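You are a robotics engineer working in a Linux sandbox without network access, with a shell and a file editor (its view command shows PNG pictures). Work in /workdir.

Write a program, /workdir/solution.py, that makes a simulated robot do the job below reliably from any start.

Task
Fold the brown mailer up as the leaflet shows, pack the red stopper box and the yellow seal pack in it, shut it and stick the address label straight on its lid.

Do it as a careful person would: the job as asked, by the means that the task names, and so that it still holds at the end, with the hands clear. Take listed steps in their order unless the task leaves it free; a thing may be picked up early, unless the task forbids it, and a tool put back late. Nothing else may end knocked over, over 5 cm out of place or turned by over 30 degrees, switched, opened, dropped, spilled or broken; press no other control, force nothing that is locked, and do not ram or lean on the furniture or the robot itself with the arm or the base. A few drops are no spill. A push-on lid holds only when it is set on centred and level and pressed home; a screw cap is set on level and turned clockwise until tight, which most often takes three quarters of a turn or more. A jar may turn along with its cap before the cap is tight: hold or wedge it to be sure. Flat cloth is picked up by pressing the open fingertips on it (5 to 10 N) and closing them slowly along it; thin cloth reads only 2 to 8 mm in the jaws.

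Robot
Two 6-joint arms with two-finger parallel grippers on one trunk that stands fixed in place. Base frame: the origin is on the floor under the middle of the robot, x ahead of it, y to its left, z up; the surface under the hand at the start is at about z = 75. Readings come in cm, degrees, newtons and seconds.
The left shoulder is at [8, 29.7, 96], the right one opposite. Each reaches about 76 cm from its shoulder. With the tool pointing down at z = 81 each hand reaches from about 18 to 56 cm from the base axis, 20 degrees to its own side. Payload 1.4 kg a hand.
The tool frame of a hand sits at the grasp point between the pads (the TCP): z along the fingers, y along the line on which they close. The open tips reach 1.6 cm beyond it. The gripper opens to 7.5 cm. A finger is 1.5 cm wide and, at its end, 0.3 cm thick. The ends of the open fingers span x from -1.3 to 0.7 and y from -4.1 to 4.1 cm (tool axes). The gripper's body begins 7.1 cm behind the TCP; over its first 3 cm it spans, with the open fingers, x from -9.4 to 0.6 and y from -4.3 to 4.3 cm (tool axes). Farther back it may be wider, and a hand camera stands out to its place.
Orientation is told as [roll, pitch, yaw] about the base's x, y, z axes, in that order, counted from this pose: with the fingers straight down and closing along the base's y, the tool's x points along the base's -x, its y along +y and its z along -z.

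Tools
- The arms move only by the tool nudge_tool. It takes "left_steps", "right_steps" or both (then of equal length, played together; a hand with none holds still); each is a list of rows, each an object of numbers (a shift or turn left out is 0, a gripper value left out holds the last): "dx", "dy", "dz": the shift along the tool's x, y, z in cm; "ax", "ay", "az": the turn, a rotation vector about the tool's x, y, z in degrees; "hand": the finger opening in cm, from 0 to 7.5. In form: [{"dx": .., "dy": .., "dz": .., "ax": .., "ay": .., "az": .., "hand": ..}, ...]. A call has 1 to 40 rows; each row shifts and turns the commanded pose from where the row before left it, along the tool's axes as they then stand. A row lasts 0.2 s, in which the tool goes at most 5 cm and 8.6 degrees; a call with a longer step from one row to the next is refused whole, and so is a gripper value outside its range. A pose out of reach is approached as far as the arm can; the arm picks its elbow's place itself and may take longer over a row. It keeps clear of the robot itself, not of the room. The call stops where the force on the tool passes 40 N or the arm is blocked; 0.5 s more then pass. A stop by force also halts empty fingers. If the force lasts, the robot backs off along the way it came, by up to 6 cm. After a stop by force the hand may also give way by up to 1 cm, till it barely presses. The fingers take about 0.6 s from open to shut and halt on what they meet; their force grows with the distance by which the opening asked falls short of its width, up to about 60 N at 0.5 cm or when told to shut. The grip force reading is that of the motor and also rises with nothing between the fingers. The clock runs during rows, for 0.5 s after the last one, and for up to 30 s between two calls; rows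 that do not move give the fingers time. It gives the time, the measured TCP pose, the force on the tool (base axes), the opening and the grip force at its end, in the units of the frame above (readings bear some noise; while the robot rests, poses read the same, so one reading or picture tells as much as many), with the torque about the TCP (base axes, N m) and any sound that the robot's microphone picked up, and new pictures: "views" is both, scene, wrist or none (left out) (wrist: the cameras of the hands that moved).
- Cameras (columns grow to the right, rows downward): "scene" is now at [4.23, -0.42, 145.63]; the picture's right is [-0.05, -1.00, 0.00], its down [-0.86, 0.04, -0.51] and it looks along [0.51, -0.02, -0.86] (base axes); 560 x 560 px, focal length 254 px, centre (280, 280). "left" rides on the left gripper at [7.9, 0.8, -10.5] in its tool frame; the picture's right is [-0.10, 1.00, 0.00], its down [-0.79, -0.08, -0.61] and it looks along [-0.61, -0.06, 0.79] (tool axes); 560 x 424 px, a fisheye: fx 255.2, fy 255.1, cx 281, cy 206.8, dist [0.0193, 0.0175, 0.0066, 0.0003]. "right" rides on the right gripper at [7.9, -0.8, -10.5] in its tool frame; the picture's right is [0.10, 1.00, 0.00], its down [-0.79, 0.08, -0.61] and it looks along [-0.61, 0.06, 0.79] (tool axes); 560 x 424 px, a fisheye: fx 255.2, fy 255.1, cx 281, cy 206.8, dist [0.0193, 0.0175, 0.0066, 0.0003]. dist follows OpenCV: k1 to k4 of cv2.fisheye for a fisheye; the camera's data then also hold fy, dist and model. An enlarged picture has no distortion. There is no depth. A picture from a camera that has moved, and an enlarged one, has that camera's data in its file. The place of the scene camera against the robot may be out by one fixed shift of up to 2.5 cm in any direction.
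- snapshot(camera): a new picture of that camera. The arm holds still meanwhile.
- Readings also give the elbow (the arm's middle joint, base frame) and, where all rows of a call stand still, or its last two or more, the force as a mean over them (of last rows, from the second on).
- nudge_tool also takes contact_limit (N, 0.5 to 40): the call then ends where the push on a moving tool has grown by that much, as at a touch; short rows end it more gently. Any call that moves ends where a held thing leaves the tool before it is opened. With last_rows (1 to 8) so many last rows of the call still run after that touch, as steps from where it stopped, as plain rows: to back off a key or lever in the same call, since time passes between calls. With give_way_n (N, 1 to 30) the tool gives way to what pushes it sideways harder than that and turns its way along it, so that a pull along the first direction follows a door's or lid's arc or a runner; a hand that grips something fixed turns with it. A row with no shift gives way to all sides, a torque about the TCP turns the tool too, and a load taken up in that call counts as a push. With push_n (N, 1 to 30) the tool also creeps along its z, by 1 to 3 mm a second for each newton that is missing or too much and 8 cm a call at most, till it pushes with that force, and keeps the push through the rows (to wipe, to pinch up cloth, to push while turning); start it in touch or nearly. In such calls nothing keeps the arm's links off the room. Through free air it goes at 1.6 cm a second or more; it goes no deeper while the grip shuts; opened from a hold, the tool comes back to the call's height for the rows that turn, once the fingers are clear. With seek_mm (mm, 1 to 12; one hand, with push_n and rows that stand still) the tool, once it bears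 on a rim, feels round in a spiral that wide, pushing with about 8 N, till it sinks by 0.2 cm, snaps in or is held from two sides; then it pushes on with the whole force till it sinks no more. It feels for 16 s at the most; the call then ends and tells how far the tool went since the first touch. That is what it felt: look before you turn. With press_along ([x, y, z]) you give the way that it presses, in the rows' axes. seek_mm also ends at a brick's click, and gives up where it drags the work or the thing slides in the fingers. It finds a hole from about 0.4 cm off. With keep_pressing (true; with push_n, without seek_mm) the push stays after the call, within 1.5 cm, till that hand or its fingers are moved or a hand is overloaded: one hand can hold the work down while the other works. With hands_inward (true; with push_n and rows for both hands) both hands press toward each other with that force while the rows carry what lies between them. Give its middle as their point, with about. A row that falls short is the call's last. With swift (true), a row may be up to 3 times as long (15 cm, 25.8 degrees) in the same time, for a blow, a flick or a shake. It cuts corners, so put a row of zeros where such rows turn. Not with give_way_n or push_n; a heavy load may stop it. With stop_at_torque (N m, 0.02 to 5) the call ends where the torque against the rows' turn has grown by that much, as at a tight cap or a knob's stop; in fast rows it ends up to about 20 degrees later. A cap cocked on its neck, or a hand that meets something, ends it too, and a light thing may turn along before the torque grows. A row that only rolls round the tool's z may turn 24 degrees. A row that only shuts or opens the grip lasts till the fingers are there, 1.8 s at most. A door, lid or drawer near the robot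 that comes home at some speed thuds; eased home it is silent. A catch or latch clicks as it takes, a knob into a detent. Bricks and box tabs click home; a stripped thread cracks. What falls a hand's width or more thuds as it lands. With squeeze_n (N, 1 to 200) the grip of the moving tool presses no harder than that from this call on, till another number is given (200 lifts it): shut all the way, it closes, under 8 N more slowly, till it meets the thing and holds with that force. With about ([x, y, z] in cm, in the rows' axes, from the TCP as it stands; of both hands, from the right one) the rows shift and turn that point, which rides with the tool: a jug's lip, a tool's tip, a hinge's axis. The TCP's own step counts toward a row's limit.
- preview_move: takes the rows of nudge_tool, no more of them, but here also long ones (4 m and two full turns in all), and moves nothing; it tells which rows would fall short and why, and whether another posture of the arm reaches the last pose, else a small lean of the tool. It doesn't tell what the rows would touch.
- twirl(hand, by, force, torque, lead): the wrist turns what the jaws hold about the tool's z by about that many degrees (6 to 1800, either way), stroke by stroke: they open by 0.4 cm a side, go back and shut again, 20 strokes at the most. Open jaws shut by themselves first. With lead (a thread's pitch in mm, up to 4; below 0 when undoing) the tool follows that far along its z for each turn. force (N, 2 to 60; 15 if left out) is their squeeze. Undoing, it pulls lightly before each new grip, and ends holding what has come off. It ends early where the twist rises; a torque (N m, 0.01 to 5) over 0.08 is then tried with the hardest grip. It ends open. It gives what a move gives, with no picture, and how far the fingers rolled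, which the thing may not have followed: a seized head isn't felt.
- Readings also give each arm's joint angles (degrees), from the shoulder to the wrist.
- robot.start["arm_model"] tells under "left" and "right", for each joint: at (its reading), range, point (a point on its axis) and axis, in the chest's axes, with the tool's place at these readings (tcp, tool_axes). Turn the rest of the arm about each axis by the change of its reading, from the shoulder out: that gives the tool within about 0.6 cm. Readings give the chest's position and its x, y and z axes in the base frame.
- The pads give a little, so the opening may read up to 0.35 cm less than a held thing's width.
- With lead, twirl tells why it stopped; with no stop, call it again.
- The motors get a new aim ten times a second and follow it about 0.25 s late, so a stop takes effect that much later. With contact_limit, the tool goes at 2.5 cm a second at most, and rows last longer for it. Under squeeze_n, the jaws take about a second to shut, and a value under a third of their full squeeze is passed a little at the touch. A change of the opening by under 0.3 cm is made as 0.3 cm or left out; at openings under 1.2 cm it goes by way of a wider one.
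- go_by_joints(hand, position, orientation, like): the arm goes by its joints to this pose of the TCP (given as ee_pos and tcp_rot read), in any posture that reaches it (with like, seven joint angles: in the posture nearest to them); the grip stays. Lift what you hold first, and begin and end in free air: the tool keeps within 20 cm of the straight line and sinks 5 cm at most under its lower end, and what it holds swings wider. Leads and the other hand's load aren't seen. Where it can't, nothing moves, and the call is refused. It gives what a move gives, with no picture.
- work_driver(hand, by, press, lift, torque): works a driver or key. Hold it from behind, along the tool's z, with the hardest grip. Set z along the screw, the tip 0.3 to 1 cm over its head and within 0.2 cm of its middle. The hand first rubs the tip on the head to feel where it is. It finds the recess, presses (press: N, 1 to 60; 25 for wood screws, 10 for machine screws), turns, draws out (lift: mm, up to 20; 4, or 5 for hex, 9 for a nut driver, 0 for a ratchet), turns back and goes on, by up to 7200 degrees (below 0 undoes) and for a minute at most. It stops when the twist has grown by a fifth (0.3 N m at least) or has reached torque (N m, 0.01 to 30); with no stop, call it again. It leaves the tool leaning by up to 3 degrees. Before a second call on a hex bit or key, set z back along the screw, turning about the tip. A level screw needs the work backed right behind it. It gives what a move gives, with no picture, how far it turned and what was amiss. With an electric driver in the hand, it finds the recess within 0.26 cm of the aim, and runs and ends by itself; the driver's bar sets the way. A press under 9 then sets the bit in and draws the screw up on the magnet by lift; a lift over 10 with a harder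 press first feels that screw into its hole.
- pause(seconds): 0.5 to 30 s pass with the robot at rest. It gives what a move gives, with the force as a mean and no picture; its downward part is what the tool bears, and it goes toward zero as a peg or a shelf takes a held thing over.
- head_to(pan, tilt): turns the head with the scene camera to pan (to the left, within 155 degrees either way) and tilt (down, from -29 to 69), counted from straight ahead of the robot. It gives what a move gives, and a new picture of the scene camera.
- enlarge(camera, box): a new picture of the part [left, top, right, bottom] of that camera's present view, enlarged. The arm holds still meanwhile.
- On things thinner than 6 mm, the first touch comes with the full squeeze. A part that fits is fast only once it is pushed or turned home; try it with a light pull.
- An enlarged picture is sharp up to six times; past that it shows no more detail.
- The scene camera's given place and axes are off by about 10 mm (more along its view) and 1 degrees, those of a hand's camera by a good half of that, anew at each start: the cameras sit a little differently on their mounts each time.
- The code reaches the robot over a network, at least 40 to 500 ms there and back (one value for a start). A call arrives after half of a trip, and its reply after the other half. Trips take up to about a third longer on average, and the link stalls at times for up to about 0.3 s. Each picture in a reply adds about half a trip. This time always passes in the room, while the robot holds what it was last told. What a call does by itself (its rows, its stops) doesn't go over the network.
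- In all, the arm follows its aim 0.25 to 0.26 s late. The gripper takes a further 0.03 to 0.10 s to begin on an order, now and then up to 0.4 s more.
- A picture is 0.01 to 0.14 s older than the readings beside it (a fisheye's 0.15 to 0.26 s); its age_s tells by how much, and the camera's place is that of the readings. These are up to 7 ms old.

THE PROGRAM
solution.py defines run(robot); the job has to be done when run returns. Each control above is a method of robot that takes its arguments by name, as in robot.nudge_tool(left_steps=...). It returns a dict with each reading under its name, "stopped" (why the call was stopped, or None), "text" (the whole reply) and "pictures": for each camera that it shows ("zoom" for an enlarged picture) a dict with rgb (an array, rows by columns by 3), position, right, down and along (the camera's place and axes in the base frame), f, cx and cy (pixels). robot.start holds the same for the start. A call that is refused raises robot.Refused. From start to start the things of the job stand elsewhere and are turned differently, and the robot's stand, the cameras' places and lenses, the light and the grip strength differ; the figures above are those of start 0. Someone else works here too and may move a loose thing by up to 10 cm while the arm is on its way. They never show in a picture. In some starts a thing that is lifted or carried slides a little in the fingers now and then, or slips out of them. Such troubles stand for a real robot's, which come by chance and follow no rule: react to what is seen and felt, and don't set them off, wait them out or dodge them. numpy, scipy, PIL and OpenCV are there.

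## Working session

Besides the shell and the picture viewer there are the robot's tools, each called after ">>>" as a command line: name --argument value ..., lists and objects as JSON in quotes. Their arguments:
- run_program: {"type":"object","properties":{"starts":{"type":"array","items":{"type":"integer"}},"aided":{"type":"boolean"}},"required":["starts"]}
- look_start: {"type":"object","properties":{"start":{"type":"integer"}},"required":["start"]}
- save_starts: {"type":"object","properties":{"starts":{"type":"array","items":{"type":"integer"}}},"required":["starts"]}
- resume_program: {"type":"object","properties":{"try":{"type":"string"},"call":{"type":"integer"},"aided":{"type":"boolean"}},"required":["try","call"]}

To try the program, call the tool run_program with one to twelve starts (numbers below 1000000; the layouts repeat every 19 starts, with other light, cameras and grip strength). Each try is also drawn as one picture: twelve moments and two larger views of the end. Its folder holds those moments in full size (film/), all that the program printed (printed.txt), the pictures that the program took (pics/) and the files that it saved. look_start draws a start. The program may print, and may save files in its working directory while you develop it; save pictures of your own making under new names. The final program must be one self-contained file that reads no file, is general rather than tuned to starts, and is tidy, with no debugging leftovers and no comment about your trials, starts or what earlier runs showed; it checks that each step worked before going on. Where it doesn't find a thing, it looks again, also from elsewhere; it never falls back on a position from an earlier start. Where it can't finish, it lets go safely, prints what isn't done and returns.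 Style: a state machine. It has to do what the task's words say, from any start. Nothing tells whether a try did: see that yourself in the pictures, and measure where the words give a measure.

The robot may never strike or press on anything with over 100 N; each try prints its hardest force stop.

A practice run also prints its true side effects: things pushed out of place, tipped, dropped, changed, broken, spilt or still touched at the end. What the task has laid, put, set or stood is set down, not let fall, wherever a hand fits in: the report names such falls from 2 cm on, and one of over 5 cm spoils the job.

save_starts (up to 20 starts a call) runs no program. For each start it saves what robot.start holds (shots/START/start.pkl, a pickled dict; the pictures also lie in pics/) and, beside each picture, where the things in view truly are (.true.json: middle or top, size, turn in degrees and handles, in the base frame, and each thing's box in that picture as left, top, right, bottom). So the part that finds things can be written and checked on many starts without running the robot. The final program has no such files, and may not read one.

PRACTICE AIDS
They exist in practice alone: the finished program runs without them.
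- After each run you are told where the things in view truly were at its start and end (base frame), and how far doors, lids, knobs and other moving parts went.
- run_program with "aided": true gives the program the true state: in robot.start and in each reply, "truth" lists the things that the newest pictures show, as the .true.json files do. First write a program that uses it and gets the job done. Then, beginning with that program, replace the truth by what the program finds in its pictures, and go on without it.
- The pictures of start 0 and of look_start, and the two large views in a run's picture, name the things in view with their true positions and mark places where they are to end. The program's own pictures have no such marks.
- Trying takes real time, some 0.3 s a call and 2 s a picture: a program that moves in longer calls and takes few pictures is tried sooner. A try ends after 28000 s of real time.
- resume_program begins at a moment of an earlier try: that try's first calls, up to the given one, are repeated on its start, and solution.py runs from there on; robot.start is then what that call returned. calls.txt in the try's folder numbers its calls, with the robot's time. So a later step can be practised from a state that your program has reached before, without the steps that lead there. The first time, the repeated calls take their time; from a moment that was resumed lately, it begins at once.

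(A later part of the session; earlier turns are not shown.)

View /workdir/runs/045_start573/film.png

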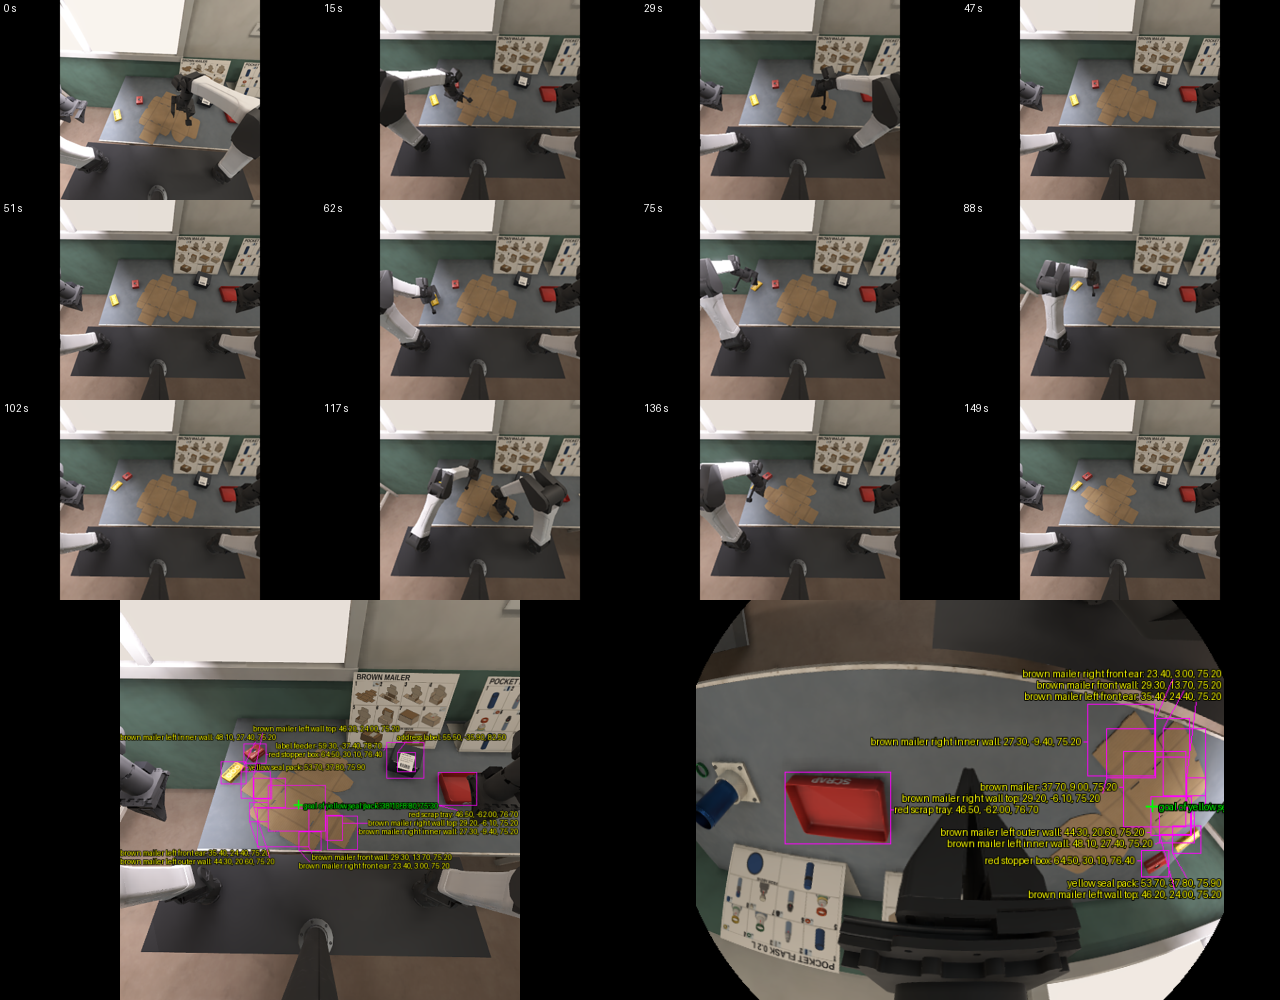

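```bash
cd /workdir/runs; sed -n '/^60 /,/^66 /p' 045_start573/log.txt | cut -c1-200; cat /tmp/d4.py; cd ../dev; grep -n "def peg_shove" -A22 fin/f_moves.py
```

```text
60   T red st [64.5,30.1,76.4] 140.0 0
60   look 0.78 [44.0,1.6,-112.4]
61    . l t112 tip [64.2,2.8,77.1] F [1.7,-1.1,0.1] o 0.00
61    . r t112 tip [24.7,-18.7,76.5] F [0.4,-0.6,1.6] o 0.00
62    . l t117 tip [62.3,2.6,75.1] F [4.5,2.1,4.7] o 0.00
62    . r t117 tip [26.4,-18.2,75.2] F [-1.8,-0.2,4.7] o 0.00
63   !! stopped stopped in row 38 (right hand): the force on the tool passed its limit at 40 N (the readings are from after the stop); the commanded pose is now the measured one
63    . l t125 tip [39.5,26.2,75.1] F [-2.1,0.5,0.5] o 0.00
63    . r t125 tip [53.5,-12.6,75.3] F [0.3,-0.1,-0.1] o 0.00
63 TROUBLE stopped in row 38 (right hand): the force on the tool passed its limit at 40 N (the readings are from after the stop); the commanded pose is now the measured one 
64    . r t125 tip [53.7,-12.6,75.2] F [1.1,-0.3,1.8] o 0.00
65    . r t128 tip [52.5,-12.5,83.4] F [-1.1,-0.2,-0.5] o 0.00
66    . l t128 tip [39.2,26.3,75.2] F [1.3,0.2,0.9] o 0.00
import sys;ARG=sys.argv[1:];sys.argv=sys.argv[:1]
exec(open('/workdir/dev/rp.py').read().split("if __name__")[0])
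np.set_printoptions(suppress=True,precision=1,linewidth=200)
run,a,b=ARG[0],int(ARG[1]),int(ARG[2])
L=pickle.load(open('/workdir/runs/%s/log.pkl'%run,'rb'));S=pickle.load(open('/workdir/runs/%s/states.pkl'%run,'rb'))
c0=max(c for c in S if c<=a);told={h:Pose(*p) for h,p in S[c0][1]['told'].items()}
for c in range(c0,b):
    n,k,r=L[c]
    for h in SIDE:
        for w in k.get(h+'_steps',[]):
            p=told[h];told[h]=Pose(p.p+p.R@vec(w['dx'],w['dy'],w['dz']),p.R@from_rotvec(vec(w['ax'],w['ay'],w['az'])))
    if c+1>=a and n=='nudge_tool':
        for h in SIDE:
            p,R=vec(*r[h+'_ee_pos']),from_rpy(r[h+'_tcp_rot'])
            if h+'_steps' in k or r['stopped']: print(c+1,h[0],'told',told[h].p,'off',p-told[h].p,'rot',rotvec(R@told[h].R.T),'F',vec(*r[h+'_ft_force']),'q',joints_for(h,*told[h][:2])[0],'STOP' if r['stopped'] else '')
    if r['stopped']: told={h:Pose(vec(*r[h+'_ee_pos']),from_rpy(r[h+'_tcp_rot'])) for h in SIDE}
27:def peg_shove(hand, pair, start, goal):
28-    """One of two fingertips that stand in notches of the flat blank and take it along over the table."""
29-    mine, other = pair if hand == "left" else pair[::-1]
30-
31-    def peg(place, out=0.0, height=0.0, squeeze=0.0, down=0.0, toward=None):
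32-        spot = peg_spot(mine, place, out)
33-        force = squeeze * unit(peg_spot(other, place, out) - spot) - down * EZ
34-        if toward is not None:
35-            force += 2.2 * unit(peg_spot(mine, toward) - spot + 1e-6)
36-        return pushing(hand, peg_pose(hand, spot + EZ * height), force, spot + EZ * height)
37-
38-    places = between(start, goal)
39-    return [(2, [peg(start, 2.5, 5), peg(start, 2.5, 1.3)]),
40-            (0.6, [peg(start, 2.5, down=5), peg(start, squeeze=3.5, down=5)]),
41-            (1.2, [peg(b, squeeze=1, down=5.5, toward=2 * b - a) for a, b in zip(places, places[1:])]),
42-            (1.5, [peg(goal, 1, down=1), peg(goal, 1.5, 2), peg(goal, 1.5, 7)])]
43-
44-
45-def ear_hold(side, lean):
46-    return hold_down(side, (EAR, 5.5), (0, 15, lean), 15)
47-
48-
49-def ear_lift(side, lean, drag=5.0):
```

```bash
cd /workdir/dev; cat fin/b_shape.py
```

```text
NAMES = list(PANELS)
CHAINS = {"base": []}
for _name in NAMES[1:]:
    CHAINS[_name] = CHAINS[PANELS[_name][0]] + [_name]


def panel_map(scale=10):
    """Which panel lies at each place of the flat blank."""
    labels = np.full((80 * scale, 80 * scale), -1, np.int8)
    for i, name in enumerate(NAMES):
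        cv2.fillPoly(labels, [np.round((PANELS[name][3][:, 1::-1] + 40) * scale).astype(np.int32)], i)
    return labels


def rim_samples(step=0.6):
    """Points along the panels' outlines: the panel, the place, and the directions along and out of the rim."""
    rows = []
    for i, name in enumerate(NAMES):
        outline = PANELS[name][3]
        for a, b in zip(outline, np.roll(outline, -1, 0)):
            along = unit(b - a)
            out = np.cross(along, EZ) * np.sign(np.cross(along, EZ) @ (a - outline.mean(0)))
            count = max(1, round(np.linalg.norm(b - a) / step))
            rows += [np.r_[i, a + (b - a) * (k + 0.5) / count, along, out] for k in range(count)]
    rows = np.array(rows)
    return rows[:, 0].astype(int), rows[:, 1:4], rows[:, 4:7], rows[:, 7:]


PANEL_MAP = panel_map()
RIM = rim_samples()


class View:
    """A picture, with the camera's place put right."""

    def __init__(self, picture, fix, arms=None, tint=None):
        R, shift = fix
        self.picture, self.arms = picture, arms
        self.position = R @ np.array(picture["position"]) + shift
        self.axes = R @ np.column_stack([picture["right"], picture["down"], picture["along"]])
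        self.f, self.centre = picture["f"], vec(picture["cx"] - 0.5, picture["cy"] - 0.5)
        self.logs = np.log(cv2.GaussianBlur(picture["rgb"].astype(np.float32), (0, 0), 0.8) + 6)
        self.light, hues = self.logs.mean(2), -np.diff(self.logs)
        self.tint = self.tint_of(hues) if tint is None else tint
        self.hues = hues - self.tint[0]
        self.brown = self.hues.sum(2) / self.tint[1]

    def tint_of(self, hues):
        """The hue of the gray table, and how much warmer the card is."""
        hues = self.sample(hues, ground((25, -25), (65, 32), 0.5)).reshape(-1, 2)
        warm = hues.sum(1)
        card = warm > np.percentile(warm, 10) + 0.35
        gray = np.median(hues[~card], 0)
        return gray, np.median(warm[card]) - gray.sum() if card.any() else 0.55

    def scale(self, point):
        """Pixels to the cm at a point."""
        return self.f / ((point - self.position) @ self.axes[:, 2])

    def project(self, points):
        local = (np.asarray(points, float) - self.position) @ self.axes
        if self.picture.get("model") != "fisheye":
            return local[..., :2] / local[..., 2:] * self.f + self.centre
        off_axis = np.linalg.norm(local[..., :2], axis=-1, keepdims=True) + 1e-9
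        angle = np.arctan2(off_axis, local[..., 2:])
        angle *= np.polyval([*self.picture["dist"][::-1], 1], angle ** 2)
        return local[..., :2] / off_axis * angle * self.f + self.centre

    def sample(self, image, points):
        pixels = self.project(points).astype(np.float32)
        return cv2.remap(image, pixels[..., 0], pixels[..., 1], cv2.INTER_LINEAR, borderMode=cv2.BORDER_REPLICATE)

    def shows(self, points):
        """Which points lie in the picture and are not hidden by the arms."""
        pixels = self.project(points)
        inside = ((pixels > 4) & (pixels < np.array(self.light.shape[::-1]) - 5)).all(1)
        inside &= points[:, 0] > DECK[0] + 2.5 + (DECK[1] - points[:, 2]) / 7
        inside &= np.linalg.norm(pixels - self.centre, axis=1) < 1.05 * self.f if "dist" in self.picture else True
        centres, radii = self.arms[0] - self.position, self.arms[1]
        rays = points - self.position
        far = np.linalg.norm(rays, axis=1, keepdims=True)
        depth = rays / far @ centres.T
        hidden = ((centres ** 2).sum(1) - depth ** 2 < radii ** 2) & (depth < far + 1) & (depth > radii + 3)
        return inside & ~hidden.any(1)


class Shape:
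    """The mailer in the room: the place and axes of its base and the angle of each crease."""

    def __init__(self, origin, M, angles):
        self.origin, self.M, self.angles = origin, M, dict(angles)
        placed = placements(origin, M, angles)
        self.R = np.array([placed[name][0] for name in NAMES])
        self.t = np.array([placed[name][1] for name in NAMES])

    def bent(self, changes):
        return Shape(self.origin, self.M, {**self.angles, **changes})

    def first_hit(self, eye, points):
        """The first panel on the line of sight to each point (or -1), and how far before the point it lies."""
        start = np.einsum("kji,kj->ki", self.R, eye - self.t)[:, None]
        rays = (points - eye) @ self.R
        share = -start[..., 2] / np.where(np.abs(rays[..., 2]) < 1e-6, 1e-6, rays[..., 2])
        cells = np.clip((start[..., :2] + rays[..., :2] * share[..., None] + 40) * 10 + 0.5, 0, 799).astype(int)
        hit = PANEL_MAP[cells[..., 0], cells[..., 1]] == np.arange(len(NAMES))[:, None]
        hit &= share > 0
        share = np.where(hit, share, 9)
        before = (1 - share.min(0)) * np.linalg.norm(points - eye, axis=1)
        return np.where(hit.any(0), share.argmin(0), -1), before

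    def edges(self, view):
        """The rim points that the picture should show: panel, place, direction across, and if on the outline."""
        panel = RIM[0]
        points, along, out = (np.einsum("nij,nj->ni", self.R[panel], x) for x in RIM[1:])
        points, normal = points + self.t[panel], self.R[panel, :, 2]
        across = np.cross(points - view.position, along)
        size = np.linalg.norm(across, axis=1, keepdims=True)
        across *= np.where((across * out).sum(1, keepdims=True) < 0, -1, 1) / size
        next_to, cover = self.first_hit(view.position, points + across * 0.1)
        beside, gap = self.first_hit(view.position, points + across * 0.45)
        outline = beside < 0
        level = (np.abs((self.R[beside, :, 2] * normal).sum(1)) > 0.9) & (np.abs(gap) < 0.6)
        spread = size[:, 0] / np.linalg.norm(points - view.position, axis=1)
        keep = np.where(outline, next_to < 0, ~level & (cover < 0.5) & (gap < 0.5) & bool(self.angles))
        keep &= (np.arange(len(points)) * 0.618 % 1 < spread) & view.shows(points)
        points = points + across * (outline * np.abs((across * normal).sum(1)) * CARD / 2)[:, None]
        return panel[keep], points[keep], across[keep], outline[keep]

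    def levers(self, panel, points, creases):
        """How the points move with a shift (cm) and a turn (degrees) of the whole, and with each crease."""
        moves = [np.broadcast_to(axis, points.shape) for axis in np.eye(3)]
        moves += [np.radians(np.cross(axis, points - self.origin)) for axis in np.eye(3)]
        for name in creases:
            i, (_, point, axis, _) = NAMES.index(name), PANELS[name]
            rides = np.array([name in CHAINS[other] for other in NAMES])[panel, None]
            moves.append(rides * np.radians(np.cross(self.R[i] @ axis, points - self.R[i] @ point - self.t[i])))
        return np.stack(moves, 1)


def evidence(view, points, across, outline, reach):
    """Offsets across the expected edges, and how much the picture looks like such an edge at each."""
    offsets = np.arange(-reach - 0.1, reach + 0.11, 0.05)
    line = points[:, None] + across[:, None] * offsets[:, None]
    brown, light = np.clip(view.sample(view.brown, line), 0, 1.1), view.sample(view.light, line)
    step = np.clip((brown[:, :-4] - brown[:, 4:]) / 0.5, 0, 1.3) * np.clip(brown[:, :-4] / 0.5, 0, 1)
    shade = np.tanh(np.abs(light[:, :-4] - light[:, 4:]) / 0.25)
    shade *= np.clip(np.minimum(brown[:, :-4], brown[:, 4:]) / 0.3 - 1, 0, 1)
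    return offsets[2:-2], np.where(outline[:, None], step, 0.7 * shade)


def support(view, shape, slack=0.15):
    """The sum over the expected edge points of how well the picture meets them, and their number."""
    panel, *edge = shape.edges(view)
    if not len(panel):
        return 0, 0
    return np.minimum(evidence(view, *edge, slack)[1].max(1), 1).sum(), len(panel)


def refine(view, shape, doubt, loose, widths=(0.6, 0.4, 0.25, 0.15, 0.1)):
    """Pull the shape onto the picture's edges.

    doubt tells how far the base may be shifted and turned, loose how far each crease may be off.
    Gives the new shape and the doubt that is left, in the same order.
    """
    prior = 1 / np.square(np.r_[doubt, list(loose.values())] + 1e-4)
    moved, known = np.zeros(len(prior)), np.diag(prior)
    for width in widths:
        panel, points, across, outline = shape.edges(view)
        if len(panel) < 8:
            break
        J = np.einsum("nkj,nj->nk", shape.levers(panel, points, loose), across)
        offsets, met = evidence(view, points, across, outline, 0.2 + 2.5 * width)
        step = np.zeros(len(prior))
        for _ in range(6):
            pull = met ** 3 * np.exp(-0.5 * ((offsets - (J @ step)[:, None]) / width) ** 2)
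            total = pull.sum(1) + 1e-9
            weight = total / (total + 0.8) / (0.25 + width) ** 2
            known = J.T * weight @ J + np.diag(prior)
            step = np.linalg.solve(known, J.T @ (weight * (pull @ offsets) / total) - prior * moved)
        moved += step
        angles = {name: shape.angles.get(name, 0) + change for name, change in zip(loose, step[6:])}
        shape = Shape(shape.origin + step[:3], from_rotvec(step[3:6]) @ shape.M, {**shape.angles, **angles})
    return shape, np.sqrt(np.diag(np.linalg.inv(known)))


def locate(view, shape, reach, turns):
    """The shift along the table and the turn at which the shape's outline covers the most brown card."""
    cell = 0.5
    half = 36 + reach
    grid = ground(shape.origin[:2] - half, shape.origin[:2] + half, cell)
    brown = view.sample(view.brown, grid)
    field = np.clip(brown * 2.5 - 1.25, -1, 1) * view.shows(grid.reshape(-1, 3)).reshape(brown.shape)
    best, size = (-np.inf, shape), round(72 / cell)
    for angle in turns:
        turned = Shape(shape.origin, turn(EZ, angle) @ shape.M, shape.angles)
        mask = np.zeros((size, size), np.uint8)
        for name, R, t in zip(NAMES, turned.R, turned.t):
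            rays = PANELS[name][3] @ R.T + t - view.position
            shadow = view.position + rays * (TABLE - view.position[2]) / rays[:, 2:] - shape.origin
            cv2.fillPoly(mask, [np.round((shadow[:, 1::-1] + 36) / cell * 8).astype(np.int32)], 1, shift=3)
        template = 2.0 * mask - cv2.dilate(mask, np.ones((11, 11), np.uint8))
        score = cv2.matchTemplate(field.astype(np.float32), template.astype(np.float32), cv2.TM_CCORR)
        shift = vec(*np.unravel_index(score.argmax(), score.shape)) * cell - reach
        worth = score.max() / np.abs(template).sum()
        if worth > best[0]:
            best = worth, Shape(shape.origin + vec(*shift, 0), turned.M, shape.angles)
    return best


def agreement(view, shape):
    met, count = support(view, shape)
    return met - 0.3 * count


def share_met(view, shape):
    met, count = support(view, shape)
    return met / max(count, 30)


def fit(view, shape, ranges, reach=5):
    """The shape that suits the picture best: near the given one, with some creases free within ranges."""
    steady = {name: 1.5 for name, angle in shape.angles.items() if abs(angle) > 8}
    on_table = (1.5, 1.5, 0, 0, 0, 4)
    unsure = {**steady, **{name: (high - low) / 4 for name, (low, high) in ranges.items()}}
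    starts = (shape, locate(view, shape, reach, range(-3 * reach, 3 * reach + 1, 3))[1])
    results = []
    for guess in starts:
        if results and np.linalg.norm(guess.origin - results[0][1].origin) < 0.5:
            break
        guess = Shape(*(lambda s: (s.origin, s.M))(refine(view, guess, on_table, unsure)[0]), shape.angles)
        for name, (low, high) in list(ranges.items()) * min(2, len(ranges)):
            trials = [guess.bent({name: angle}) for angle in np.arange(low, high + 1, 2.5)]
            guess = max(trials, key=lambda s: agreement(view, s) - abs(s.angles[name] - shape.angles.get(name, 0)) / 20)
        guess, doubt = refine(view, guess, on_table, {**steady, **dict.fromkeys(ranges, 4)}, (0.25, 0.15, 0.1))
        results.append((agreement(view, guess), guess, doubt))
    return max(results, key=lambda result: result[0])
```

```bash
cd /workdir/dev; cat /tmp/d5.py; python /tmp/d5.py 045_start576 52 53 67 68 82 83 2>&1 | cut -c1-220; python /tmp/d4.py 045_start576 51 54 | cut -c1-200
```

```text
import sys;ARG=sys.argv[1:];sys.argv=sys.argv[:1]
exec(open('/workdir/dev/rp.py').read().split("if __name__")[0])
np.set_printoptions(suppress=True,precision=1,linewidth=200)
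run=ARG[0];W=[int(a) for a in ARG[1:]]
L=pickle.load(open('/workdir/runs/%s/log.pkl'%run,'rb'));S=pickle.load(open('/workdir/runs/%s/states.pkl'%run,'rb'))
def parts(h,q,o):
    c,r=arm_balls(h,q,o);m,size=c[:-6],r[:-6];dx,dz=m[:,0]-DECK[0],m[:,2]-DECK[1]
    deck=np.hypot(np.maximum(dx,0),np.maximum(dz,0))+np.minimum(np.maximum(dx,dz),0)-size
    fixed=np.vstack([c[-6:],vec(6,30*SIDE[h],88)]);arm=cdist(m[:-6],fixed).min(1)-size[:-6]-3.7
    i=deck.argmin();return 'deck %.1f at %s ball %d arm %.1f'%(deck.min()-2.5,m[i],i-len(m),arm.min()-1)
for a in W:
  c0=max(c for c in S if c<a);told={h:Pose(*p) for h,p in S[c0][1]['told'].items()}
  for c in range(c0,a):
    n,k,r=L[c]
    if n!='nudge_tool':continue
    for h in SIDE:
        for i,w in enumerate(k.get(h+'_steps',[])):
            p=told[h];told[h]=Pose(p.p+p.R@vec(w['dx'],w['dy'],w['dz']),p.R@from_rotvec(vec(w['ax'],w['ay'],w['az'])))
            if c+1==a: q=joints_for(h,*told[h][:2])[0];print(c+1,h[0],i+1,told[h].p,q,w.get('hand'),parts(h,q,w.get('hand',r[h+'_opening'])))
        if c+1==a and h+'_steps' in k:
            p,R=vec(*r[h+'_ee_pos']),from_rpy(r[h+'_tcp_rot']);q=joints_for(h,p,R)[0];print('   end',p,q,parts(h,q,r[h+'_opening']),r[h+'_ft_force'])
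    if r['stopped']: told={h:Pose(vec(*r[h+'_ee_pos']),from_rpy(r[h+'_tcp_rot'])) for h in SIDE}
52 l 1 [22.9 38.9 98.7] [-23.4 -10.3 112.2  77.3  87.6 -29.9] 7.5 deck 13.2 at [22.3 35.  97.6] ball -54 arm 6.0
52 l 2 [23.5 37.9 97.3] [-20.8 -10.7 115.4  74.1  85.6 -33.5] 7.5 deck 12.3 at [22.6 34.  96.3] ball -54 arm 6.4
52 l 3 [24.  36.8 95.9] [-18.1 -11.1 118.7  70.9  83.7 -37.1] 7.5 deck 11.3 at [22.7 33.  95. ] ball -54 arm 6.6
52 l 4 [24.4 35.6 94.6] [-15.5 -11.5 122.   67.7  81.7 -40.7] 7.5 deck 10.4 at [22.8 32.  93.7] ball -54 arm 7.0
52 l 5 [24.7 34.3 93.2] [-12.9 -11.9 125.2  64.4  79.7 -44.3] 7.5 deck 9.5 at [22.7 30.9 92.4] ball -54 arm 7.1
52 l 6 [24.9 33.1 91.9] [-10.3 -12.2 128.5  61.2  77.7 -47.9] 7.5 deck 8.5 at [22.5 29.9 91.1] ball -54 arm 7.3
52 l 7 [25.  31.8 90.6] [ -7.7 -12.6 131.7  58.   75.8 -51.5] 7.5 deck 7.6 at [22.3 28.8 89.9] ball -54 arm 7.4
52 l 8 [24.9 30.5 89.3] [ -5.  -13.  135.   54.8  73.8 -55. ] 7.5 deck 6.6 at [21.9 27.8 88.6] ball -54 arm 6.9
52 l 9 [24.7 29.2 88.1] [ -2.4 -13.4 138.3  51.5  71.8 -58.6] 7.5 deck 5.7 at [21.5 26.8 87.4] ball -54 arm 6.4
52 l 10 [24.4 27.9 86.9] [  0.2 -13.8 141.5  48.3  69.9 -62.2] 7.5 deck 4.7 at [20.9 25.8 86.2] ball -54 arm 6.0
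52 l 11 [23.9 26.6 85.8] [  2.8 -14.1 144.8  45.1  67.9 -65.8] 7.5 deck 3.9 at [20.3 24.9 85. ] ball -54 arm 5.7
52 l 12 [23.3 25.3 84.7] [  5.5 -14.5 148.   41.9  65.9 -69.4] 7.5 deck 2.9 at [19.4 24.5 85. ] ball -52 arm 5.6
52 l 13 [23.1 24.9 84.4] [  6.3 -14.7 149.1  40.8  65.2 -70.6] 7.5 deck 2.6 at [19.1 24.2 84.6] ball -52 arm 5.5
52 l 14 [22.8 24.5 84. ] [  7.2 -14.8 150.2  39.8  64.6 -71.8] 7.5 deck 2.3 at [18.8 23.9 84.2] ball -52 arm 5.5
52 l 15 [22.6 24.1 83.7] [  8.1 -14.9 151.3  38.6  63.9 -73. ] 7.5 deck 2.0 at [18.4 24.3 85.2] ball -48 arm 5.5
52 l 16 [22.3 23.7 83.4] [  8.9 -15.1 152.4  37.6  63.3 -74.2] 7.5 deck 1.6 at [17.8 24.6 86.5] ball -42 arm 5.5
52 l 17 [22.  23.3 83.1] [  9.8 -15.2 153.5  36.5  62.6 -75.4] 7.5 deck 1.2 at [17.5 24.4 86.1] ball -42 arm 5.5
52 l 18 [21.7 22.9 82.7] [ 10.7 -15.3 154.6  35.4  62.  -76.6] 7.5 deck 0.8 at [17.2 24.2 85.7] ball -42 arm 5.6
52 l 19 [21.4 22.5 82.4] [ 11.6 -15.5 155.7  34.4  61.3 -77.8] 7.5 deck 0.4 at [16.9 24.  85.4] ball -42 arm 5.3
52 l 20 [21.1 22.2 82.1] [ 12.4 -15.6 156.8  33.3  60.6 -79. ] 7.5 deck -0.0 at [16.6 23.8 85. ] ball -42 arm 5.1
52 l 21 [20.8 21.8 81.8] [ 13.3 -15.6 157.8  32.2  60.  -80.1] 7.5 deck -0.4 at [16.3 23.6 84.6] ball -42 arm 4.8
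   end [21.8 23.2 82.8] [ 10.5 -15.2 154.1  35.8  62.8 -75.2] deck 0.9 at [17.3 24.3 85.9] ball -42 arm 5.6 [-0.2, 0.3, 0.2]
53 l 1 [21.4 22.7 82.5] [ 11.4 -15.4 155.4  34.7  61.8 -76.8] 7.5 deck 0.4 at [16.9 24.1 85.5] ball -42 arm 5.3
53 l 2 [21.1 22.3 82.1] [ 12.3 -15.6 156.6  33.5  60.9 -78.5] 7.5 deck -0.0 at [16.6 23.9 85. ] ball -42 arm 5.1
53 l 3 [20.8 21.8 81.8] [ 13.3 -15.6 157.8  32.2  60.  -80.1] 7.5 deck -0.4 at [16.3 23.6 84.6] ball -42 arm 4.8
   end [21.8 23.2 82.8] [ 10.5 -15.2 154.1  35.8  62.8 -75.1] deck 0.9 at [17.3 24.3 85.9] ball -42 arm 5.6 [0.2, -0.4, -0.6]
53 r 1 [ 22.5 -39.3 100.2] [-24.5  -6.8 106.4  83.1  89.7 -23.2] None deck 14.4 at [ 22.3 -39.5  99. ] ball -54 arm 5.2
53 r 2 [ 22.4 -39.4 100.2] [-24.6  -6.9 106.5  83.2  89.8 -23.3] None deck 14.4 at [ 22.3 -39.5  99. ] ball -54 arm 5.1
53 r 3 [ 22.3 -39.4 100.2] [-24.6  -6.9 106.5  83.2  89.9 -23.4] None deck 14.3 at [ 22.2 -39.5  99. ] ball -54 arm 5.1
   end [ 22.6 -39.3 100.2] [-24.5  -6.8 106.3  83.   89.7 -23.2] deck 14.5 at [ 22.4 -39.4  99.1] ball -54 arm 5.2 [0.3, -0.4, 0.1]
67 l 1 [22.9 38.9 98.7] [-22.9 -10.4 112.1  77.3  88.1 -29.5] 7.5 deck 13.2 at [22.4 35.  97.6] ball -54 arm 5.9
67 l 2 [23.6 37.8 97.4] [-19.9 -10.8 115.3  74.   86.5 -32.6] 7.5 deck 12.4 at [22.7 34.  96.3] ball -54 arm 6.3
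67 l 3 [24.1 36.6 96. ] [-16.8 -11.2 118.5  70.8  85.  -35.7] 7.5 deck 11.5 at [22.8 32.9 95. ] ball -54 arm 6.5
67 l 4 [24.6 35.4 94.7] [-13.7 -11.6 121.7  67.5  83.4 -38.8] 7.5 deck 10.6 at [22.9 31.8 93.8] ball -54 arm 6.8
67 l 5 [24.9 34.1 93.4] [-10.6 -12.  124.9  64.3  81.9 -42. ] 7.5 deck 9.6 at [22.9 30.7 92.5] ball -54 arm 6.9
67 l 6 [25.1 32.8 92.1] [ -7.5 -12.4 128.1  61.   80.4 -45.1] 7.5 deck 8.7 at [22.7 29.6 91.2] ball -54 arm 7.0
67 l 7 [25.1 31.5 90.8] [ -4.4 -12.8 131.3  57.8  78.8 -48.2] 7.5 deck 7.7 at [22.4 28.6 90. ] ball -54 arm 7.2
67 l 8 [25.1 30.1 89.6] [ -1.3 -13.2 134.5  54.5  77.3 -51.3] 7.5 deck 6.8 at [22.1 27.5 88.7] ball -54 arm 7.1
67 l 9 [24.8 28.8 88.4] [  1.7 -13.6 137.7  51.3  75.8 -54.5] 7.5 deck 5.8 at [21.6 26.5 87.5] ball -54 arm 6.7
67 l 10 [24.5 27.5 87.2] [  4.8 -14.1 140.9  48.   74.2 -57.6] 7.5 deck 4.9 at [21.  25.5 86.3] ball -54 arm 6.3
67 l 11 [24.  26.2 86.1] [  7.9 -14.5 144.1  44.8  72.7 -60.7] 7.5 deck 3.9 at [20.4 24.6 85.1] ball -54 arm 6.0
67 l 12 [23.4 25.  84.9] [ 11.  -14.9 147.3  41.5  71.2 -63.8] 7.5 deck 3.0 at [19.4 24.1 85.1] ball -52 arm 5.8
67 l 13 [23.1 24.6 84.6] [ 12.  -15.1 148.4  40.5  70.6 -64.9] 7.5 deck 2.7 at [19.1 23.8 84.7] ball -52 arm 5.7
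67 l 14 [22.9 24.2 84.2] [ 13.  -15.2 149.4  39.4  70.1 -65.9] 7.5 deck 2.4 at [18.8 23.6 84.3] ball -52 arm 5.7
67 l 15 [22.6 23.8 83.9] [ 14.1 -15.3 150.5  38.3  69.6 -66.9] 7.5 deck 2.1 at [18.6 23.3 84. ] ball -52 arm 5.7
67 l 16 [22.3 23.4 83.5] [ 15.1 -15.5 151.6  37.2  69.1 -68. ] 7.5 deck 1.7 at [18.1 23.7 85. ] ball -48 arm 5.7
67 l 17 [22.  23.  83.2] [ 16.1 -15.6 152.6  36.2  68.6 -69. ] 7.5 deck 1.3 at [17.5 23.8 86.3] ball -42 arm 5.7
67 l 18 [21.7 22.7 82.9] [ 17.2 -15.7 153.7  35.   68.1 -70.1] 7.5 deck 0.9 at [17.2 23.6 85.9] ball -42 arm 5.7
67 l 19 [21.4 22.3 82.5] [ 18.2 -15.9 154.8  34.   67.6 -71.1] 7.5 deck 0.4 at [16.9 23.5 85.6] ball -42 arm 5.7
67 l 20 [21.1 22.  82.2] [ 19.2 -16.  155.8  32.9  67.1 -72.2] 7.5 deck -0.0 at [16.6 23.3 85.2] ball -42 arm 5.4
67 l 21 [20.7 21.6 81.9] [ 20.2 -16.1 156.9  31.8  66.5 -73.2] 7.5 deck -0.4 at [16.3 23.2 84.8] ball -42 arm 5.2
   end [21.8 22.8 82.9] [ 16.8 -15.2 153.2  35.3  68.3 -69.4] deck 1.0 at [17.3 23.7 86. ] ball -42 arm 5.7 [-0.5, -0.6, -0.5]
68 l 1 [21.5 22.4 82.6] [ 17.9 -15.6 154.5  34.2  67.7 -70.7] 7.5 deck 0.5 at [16.9 23.5 85.6] ball -42 arm 5.7
68 l 2 [21.1 22.  82.2] [ 19.1 -15.9 155.7  33.   67.1 -72. ] 7.5 deck 0.0 at [16.6 23.3 85.2] ball -42 arm 5.5
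68 l 3 [20.7 21.6 81.9] [ 20.2 -16.1 156.9  31.8  66.5 -73.2] 7.5 deck -0.4 at [16.3 23.2 84.8] ball -42 arm 5.2
   end [21.8 22.7 82.9] [ 17.1 -15.2 153.2  35.2  68.3 -69.5] deck 1.0 at [17.3 23.6 86. ] ball -42 arm 5.8 [0.6, 0.3, 0.3]
68 r 1 [ 22.5 -39.3 100.2] [-24.5  -6.8 106.4  83.1  89.8 -23.2] None deck 14.4 at [ 22.3 -39.5  99. ] ball -54 arm 5.1
68 r 2 [ 22.4 -39.4 100.2] [-24.6  -6.8 106.5  83.2  89.8 -23.3] None deck 14.4 at [ 22.2 -39.5  99. ] ball -54 arm 5.1
68 r 3 [ 22.3 -39.4 100.2] [-24.6  -6.9 106.5  83.2  89.9 -23.4] None deck 14.3 at [ 22.2 -39.5  99. ] ball -54 arm 5.1
   end [ 22.5 -39.3 100.2] [-24.5  -6.7 106.4  83.1  89.7 -23.1] deck 14.4 at [ 22.3 -39.5  99. ] ball -54 arm 5.1 [0.7, 0.9, 0.4]
82 l 1 [22.8 39.  98.8] [-23.6 -10.2 111.9  77.7  87.7 -30.1] 7.5 deck 13.2 at [22.3 35.1 97.7] ball -54 arm 6.0
82 l 2 [23.4 38.1 97.5] [-21.1 -10.4 114.8  74.8  85.8 -33.8] 7.5 deck 12.4 at [22.5 34.2 96.5] ball -54 arm 6.5
82 l 3 [23.9 37.  96.2] [-18.7 -10.6 117.8  71.9  84.  -37.6] 7.5 deck 11.5 at [22.6 33.3 95.3] ball -54 arm 6.8
82 l 4 [24.3 36.  94.9] [-16.2 -10.8 120.7  69.   82.1 -41.3] 7.5 deck 10.6 at [22.6 32.3 94.1] ball -54 arm 7.2
82 l 5 [24.7 34.8 93.6] [-13.8 -11.  123.7  66.1  80.2 -45. ] 7.5 deck 9.7 at [22.6 31.4 92.8] ball -54 arm 7.5
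82 l 6 [24.9 33.7 92.4] [-11.3 -11.2 126.6  63.3  78.4 -48.8] 7.5 deck 8.8 at [22.5 30.4 91.6] ball -54 arm 7.7
82 l 7 [25.  32.5 91.2] [ -8.9 -11.4 129.6  60.4  76.5 -52.5] 7.5 deck 7.9 at [22.3 29.5 90.4] ball -54 arm 7.8
82 l 8 [25.  31.3 90. ] [ -6.4 -11.6 132.6  57.5  74.6 -56.2] 7.5 deck 7.0 at [22.  28.6 89.3] ball -54 arm 7.2
82 l 9 [24.9 30.  88.8] [ -4.  -11.9 135.5  54.6  72.8 -60. ] 7.5 deck 6.1 at [21.6 27.7 88.1] ball -54 arm 6.7
82 l 10 [24.6 28.8 87.6] [ -1.5 -12.1 138.5  51.7  70.9 -63.7] 7.5 deck 5.2 at [21.2 26.7 86.9] ball -54 arm 6.2
82 l 11 [24.3 27.5 86.6] [  0.9 -12.3 141.4  48.9  69.  -67.4] 7.5 deck 4.4 at [20.7 25.9 85.8] ball -54 arm 5.9
82 l 12 [23.8 26.3 85.5] [  3.4 -12.5 144.4  46.   67.1 -71.2] 7.5 deck 3.6 at [20.1 25.  84.7] ball -54 arm 5.7
82 l 13 [23.3 25.1 84.5] [  5.8 -12.7 147.3  43.1  65.3 -74.9] 7.5 deck 2.8 at [19.2 24.7 84.7] ball -52 arm 5.6
82 l 14 [23.  24.7 84.2] [  6.6 -12.8 148.3  42.2  64.6 -76.2] 7.5 deck 2.5 at [19.  24.4 84.4] ball -52 arm 5.6
82 l 15 [22.8 24.4 83.9] [  7.4 -12.9 149.3  41.2  64.  -77.4] 7.5 deck 2.2 at [18.7 24.2 84. ] ball -52 arm 5.6
82 l 16 [22.6 24.  83.5] [  8.3 -12.9 150.3  40.2  63.4 -78.6] 7.5 deck 2.0 at [18.5 23.9 83.7] ball -52 arm 5.6
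82 l 17 [22.3 23.6 83.2] [  9.  -13.  151.3  39.3  62.8 -79.9] 7.5 deck 1.7 at [17.9 24.9 86.4] ball -42 arm 5.6
82 l 18 [22.  23.2 82.9] [  9.9 -13.1 152.3  38.3  62.1 -81.1] 7.5 deck 1.3 at [17.6 24.7 86. ] ball -42 arm 5.7
82 l 19 [21.7 22.9 82.7] [ 10.7 -13.1 153.3  37.3  61.5 -82.4] 7.5 deck 0.9 at [17.4 24.5 85.6] ball -42 arm 5.7
82 l 20 [21.4 22.5 82.4] [ 11.5 -13.2 154.3  36.4  60.9 -83.6] 7.5 deck 0.5 at [17.1 24.4 85.3] ball -42 arm 5.4
82 l 21 [21.1 22.2 82.1] [ 12.3 -13.3 155.2  35.5  60.3 -84.9] 7.5 deck 0.2 at [16.8 24.2 85. ] ball -42 arm 5.2
82 l 22 [20.8 21.8 81.8] [ 13.1 -13.3 156.2  34.5  59.7 -86.1] 7.5 deck -0.2 at [16.6 24.  84.6] ball -42 arm 5.0
   end [21.9 23.1 82.8] [ 10.2 -13.1 152.7  37.9  62.  -82.1] deck 1.1 at [17.5 24.7 85.8] ball -42 arm 5.7 [-0.2, 0.5, 0.7]
83 l 1 [21.6 22.7 82.5] [ 11.1 -13.2 153.9  36.8  61.2 -83.4] 7.5 deck 0.7 at [17.2 24.5 85.4] ball -42 arm 5.5
83 l 2 [21.2 22.2 82.1] [ 12.1 -13.3 155.1  35.7  60.4 -84.8] 7.5 deck 0.2 at [16.9 24.2 85. ] ball -42 arm 5.2
83 l 3 [20.8 21.8 81.8] [ 13.1 -13.3 156.2  34.5  59.7 -86.1] 7.5 deck -0.2 at [16.6 24.  84.6] ball -42 arm 5.0
   end [21.9 22.9 82.7] [ 10.6 -13.  152.9  37.6  61.6 -82.8] deck 1.0 at [17.5 24.6 85.7] ball -42 arm 5.8 [0.1, 0.6, -0.2]
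83 r 1 [ 22.4 -39.3 100.2] [-24.6  -6.9 106.6  83.1  89.8 -23.2] None deck 14.4 at [ 22.2 -39.5  99. ] ball -54 arm 5.1
83 r 2 [ 22.4 -39.4 100.2] [-24.6  -6.9 106.6  83.2  89.8 -23.3] None deck 14.4 at [ 22.2 -39.5  99. ] ball -54 arm 5.1
83 r 3 [ 22.3 -39.4 100.2] [-24.6  -6.9 106.5  83.2  89.9 -23.4] None deck 14.3 at [ 22.2 -39.5  99. ] ball -54 arm 5.1
   end [ 22.4 -39.3 100.2] [-24.6  -6.9 106.6  83.   89.7 -23.2] deck 14.4 at [ 22.3 -39.4  99. ] ball -54 arm 5.1 [0.1, 0.2, -0.2]
52 l told [-3.6 16.4 31.9] off [25.4  6.8 50.9] rot [ -36.7  -41.6 -157.2] F [-0.2  0.3  0.2] q [104.2 135.4  84.  -43.2  69.2 178.8] STOP
52 r told [ 22.3 -39.4 100.2] off [0.2 0.  0. ] rot [ 0.1 -0.4 -0.1] F [ 0.8  0.2 -0.3] q [-24.6  -6.9 106.5  83.2  89.9 -23.4] STOP
53 l told [20.8 21.8 81.8] off [1.  1.4 1. ] rot [2.9 2.3 7.5] F [ 0.2 -0.4 -0.6] q [ 13.3 -15.6 157.8  32.2  60.  -80.1] 
53 r told [ 22.3 -39.4 100.2] off [0.2 0.  0. ] rot [ 0.1 -0.4 -0.1] F [ 0.3 -0.4  0.1] q [-24.6  -6.9 106.5  83.2  89.9 -23.4] 
54 l told [20.8 21.8 81.9] off [1.  1.3 1. ] rot [2.6 2.3 7. ] F [-0.7  0.5 -0.2] q [ 13.5 -15.7 157.7  32.2  60.3 -79.2] 
```

```bash
cd /workdir/runs; for s in 588 574; do echo "=== $s"; grep -v '^[0-9]*    \.' 045_start$s/log.txt | cut -c1-240 > /tmp/l$s; n=$(grep -n TROUBLE /tmp/l$s | head -1 | cut -d: -f1); grep "calibrated\|stations" /tmp/l$s; sed -n "$((n-16)),$((n+22))p" /tmp/l$s; done
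```

```text
=== 588
19 calibrated left [0.0,-0.0,0.1,4.6,-2.1,-2.3] [2.0,0.7,-0.3] [-0.1,0.1,0.2] [-0.2,-0.4,-0.1] [0.4,0.5,0.4] 2.60
19 calibrated right [-0.0,-0.0,0.0,-0.8,0.5,-1.2] [-0.5,0.1,-0.1] [-0.0,0.0,-0.2] [0.5,0.8,-0.7] [0.4,0.5,0.4] 2.60
25 stations [35.0,2.0,0.0] [43.0,2.0,0.0] [38.0,1.0,0.0] [44.0,5.0,0.0] [41.0,1.0,0.0] [44.0,5.0,0.0]
111   T M [35.7,1.4,75.1] 1.0 0
111   look 0.86 [35.5,1.3,0.6] left back ear 89 right back ear 92
111 == raise_front_wall 1 t 258.70
112   look 0.87 [35.5,1.3,0.6] front wall -0
113 item yellow seal pack [53.3,31.8,-37.5] 1.80 0.91
114 item red stopper box [64.9,24.5,-7.5] 2.80 0.87
116   T Rbear 92
116   look 0.87 [35.5,1.3,0.6]
121   T M [42.5,1.9,75.2] 0.0 0; Lbear 90; bwall -1
121   look 0.88 [42.4,1.8,-0.7]
131   T M [43.3,1.7,75.1] 0.0 0; fwall 36; Louter 1; Lbear 93; bwall 0
131   look 0.74 [43.2,1.7,-0.1] front wall 35
137   T fwall 38
137   look 0.76 [43.2,1.6,-0.0] front wall 37
138   !! right hand out of reach, approached as far as the arm can row 17 (row 17: the arm would meet the other arm; short by 0.9 cm and 1.0 degrees)
139   !! right hand out of reach, approached as far as the arm can row 2 (row 2: the arm would meet the other arm; short by 0.9 cm and 1.0 degrees)
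139 TROUBLE a pose was out of reach 
146 anchored right [-0.1,-0.1,-0.0]
147 == raise_front_wall 2 t 343.10
148   T Louter 0
148   look 0.75 [43.2,1.7,0.0] front wall 54
150 route right 3 0
153   T fwall 55
153   look 0.77 [43.2,1.7,0.0] front wall 54
154   !! right hand out of reach, approached as far as the arm can row 16 (row 16: the arm would meet the other arm; short by 0.6 cm and 1.0 degrees)
155   !! right hand out of reach, approached as far as the arm can row 2 (row 2: the arm would meet the other arm; short by 0.8 cm and 1.0 degrees)
156   !! right hand out of reach, approached as far as the arm can row 2 (row 2: the arm would meet the other arm; short by 0.8 cm and 1.0 degrees)
156 TROUBLE a pose was out of reach 
163 anchored right [-0.0,0.0,-0.2]
164 == raise_front_wall 3 t 391.00
165   look 0.75 [43.2,1.7,0.0] front wall 60
167 route right 3 0
170   T fwall 61
170   look 0.77 [43.2,1.7,0.0] front wall 60
171   !! right hand out of reach, approached as far as the arm can row 16 (row 16: the arm would meet the other arm; short by 0.8 cm and 1.0 degrees)
172   !! right hand out of reach, approached as far as the arm can row 2 (row 2: the arm would meet the other arm; short by 0.9 cm and 1.0 degrees)
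172 TROUBLE a pose was out of reach 
179 anchored right [-0.0,-0.1,-0.2]
180 == raise_front_wall 4 t 437.40
=== 574
19 calibrated left [-0.4,-0.0,-0.2,-6.0,0.3,1.9] [-2.9,-0.2,-0.1] [0.2,-0.0,-0.1] [-0.5,-0.1,0.4] [-1.0,1.1,0.5] 1.72
19 calibrated right [-0.3,-0.0,0.0,3.6,-1.2,2.0] [1.5,-0.4,-0.3] [-0.1,0.4,0.0] [-0.0,-0.0,0.3] [-1.0,1.1,0.5] 1.72
25 stations [34.0,2.0,0.0] [43.0,2.0,0.0] [34.0,2.0,5.0] [44.0,5.0,0.0] [37.0,2.0,5.0] [44.0,5.0,0.0]
164   look 0.78 [33.7,2.3,4.6] back wall -0 left outer wall 1 left wall top 0 left inner wall -2
165 item yellow seal pack [54.7,38.8,67.5] 1.80 0.88
166 item red stopper box [39.7,36.6,-24.1] 2.80 0.87
168   look 0.78 [33.7,2.3,4.6]
172   T M [33.7,2.5,75.1] 4.0 0; bwall 37
172   look 0.70 [33.6,2.4,4.0] back wall 34
181   T M [35.6,2.4,75.1] 10.0 0; Rbear 95; bwall 90
181   look 0.69 [35.6,2.4,10.1] back wall 92
183   T M [35.6,2.4,75.2] 10.0 0; bwall 87
183   look 0.73 [35.5,2.4,10.0] back wall 89
188   T M [35.7,2.3,75.3] 9.0 1; Linner 7; Lwall  8; Router 1; Louter 12
188   look 0.71 [35.8,2.3,9.4] left outer wall 16
190   T M [35.8,1.1,75.1] 12.0 0; Rbear 99; Lwall  99; Linner 10; Louter 90; Lfear 90; Router 0; fwall 88
190   look 0.76 [35.7,1.3,12.0] left wall top 90 left inner wall 55
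191   !! left hand out of reach, approached as far as the arm can row 4 (row 4: the arm would meet the other arm; short by 0.6 cm and 3.0 degrees)
192   !! left hand out of reach, approached as far as the arm can row 3 (row 3: the arm would meet the other arm; short by 0.7 cm and 2.0 degrees)
192 TROUBLE a pose was out of reach 
193   !! right hand out of reach, approached as far as the arm can row 1 (row 1: the arm would meet the other arm; short by 0.9 cm and 2.0 degrees)
196 route right 3 0
198 anchored right [0.2,-0.2,0.0]
200 anchored left [0.2,0.1,0.0]
200 == roll_left_side 2 t 408.80
201   T M [21.3,-31.5,86.6] -47.0 44; Rbear 32; Rwing -7; bwall 42; lid -6; fwall 89; Lbear 89
202   look 0.05 [23.6,-10.3,-21.1] back wall 23 left outer wall 92 left wall top 95 left inner wall 25
202 TROUBLE the mailer does not look as it should 
202 == roll_left_side 3 t 408.80
204   look 0.05 [23.5,-10.3,-21.0] back wall 23 left outer wall 92 left wall top 95 left inner wall 25
204 TROUBLE the mailer does not look as it should 
204 == roll_left_side 4 t 408.80
206   look 0.05 [23.5,-10.3,-20.9] back wall 22 left outer wall 93 left wall top 33 left inner wall 3
206 TROUBLE the mailer does not look as it should 
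```

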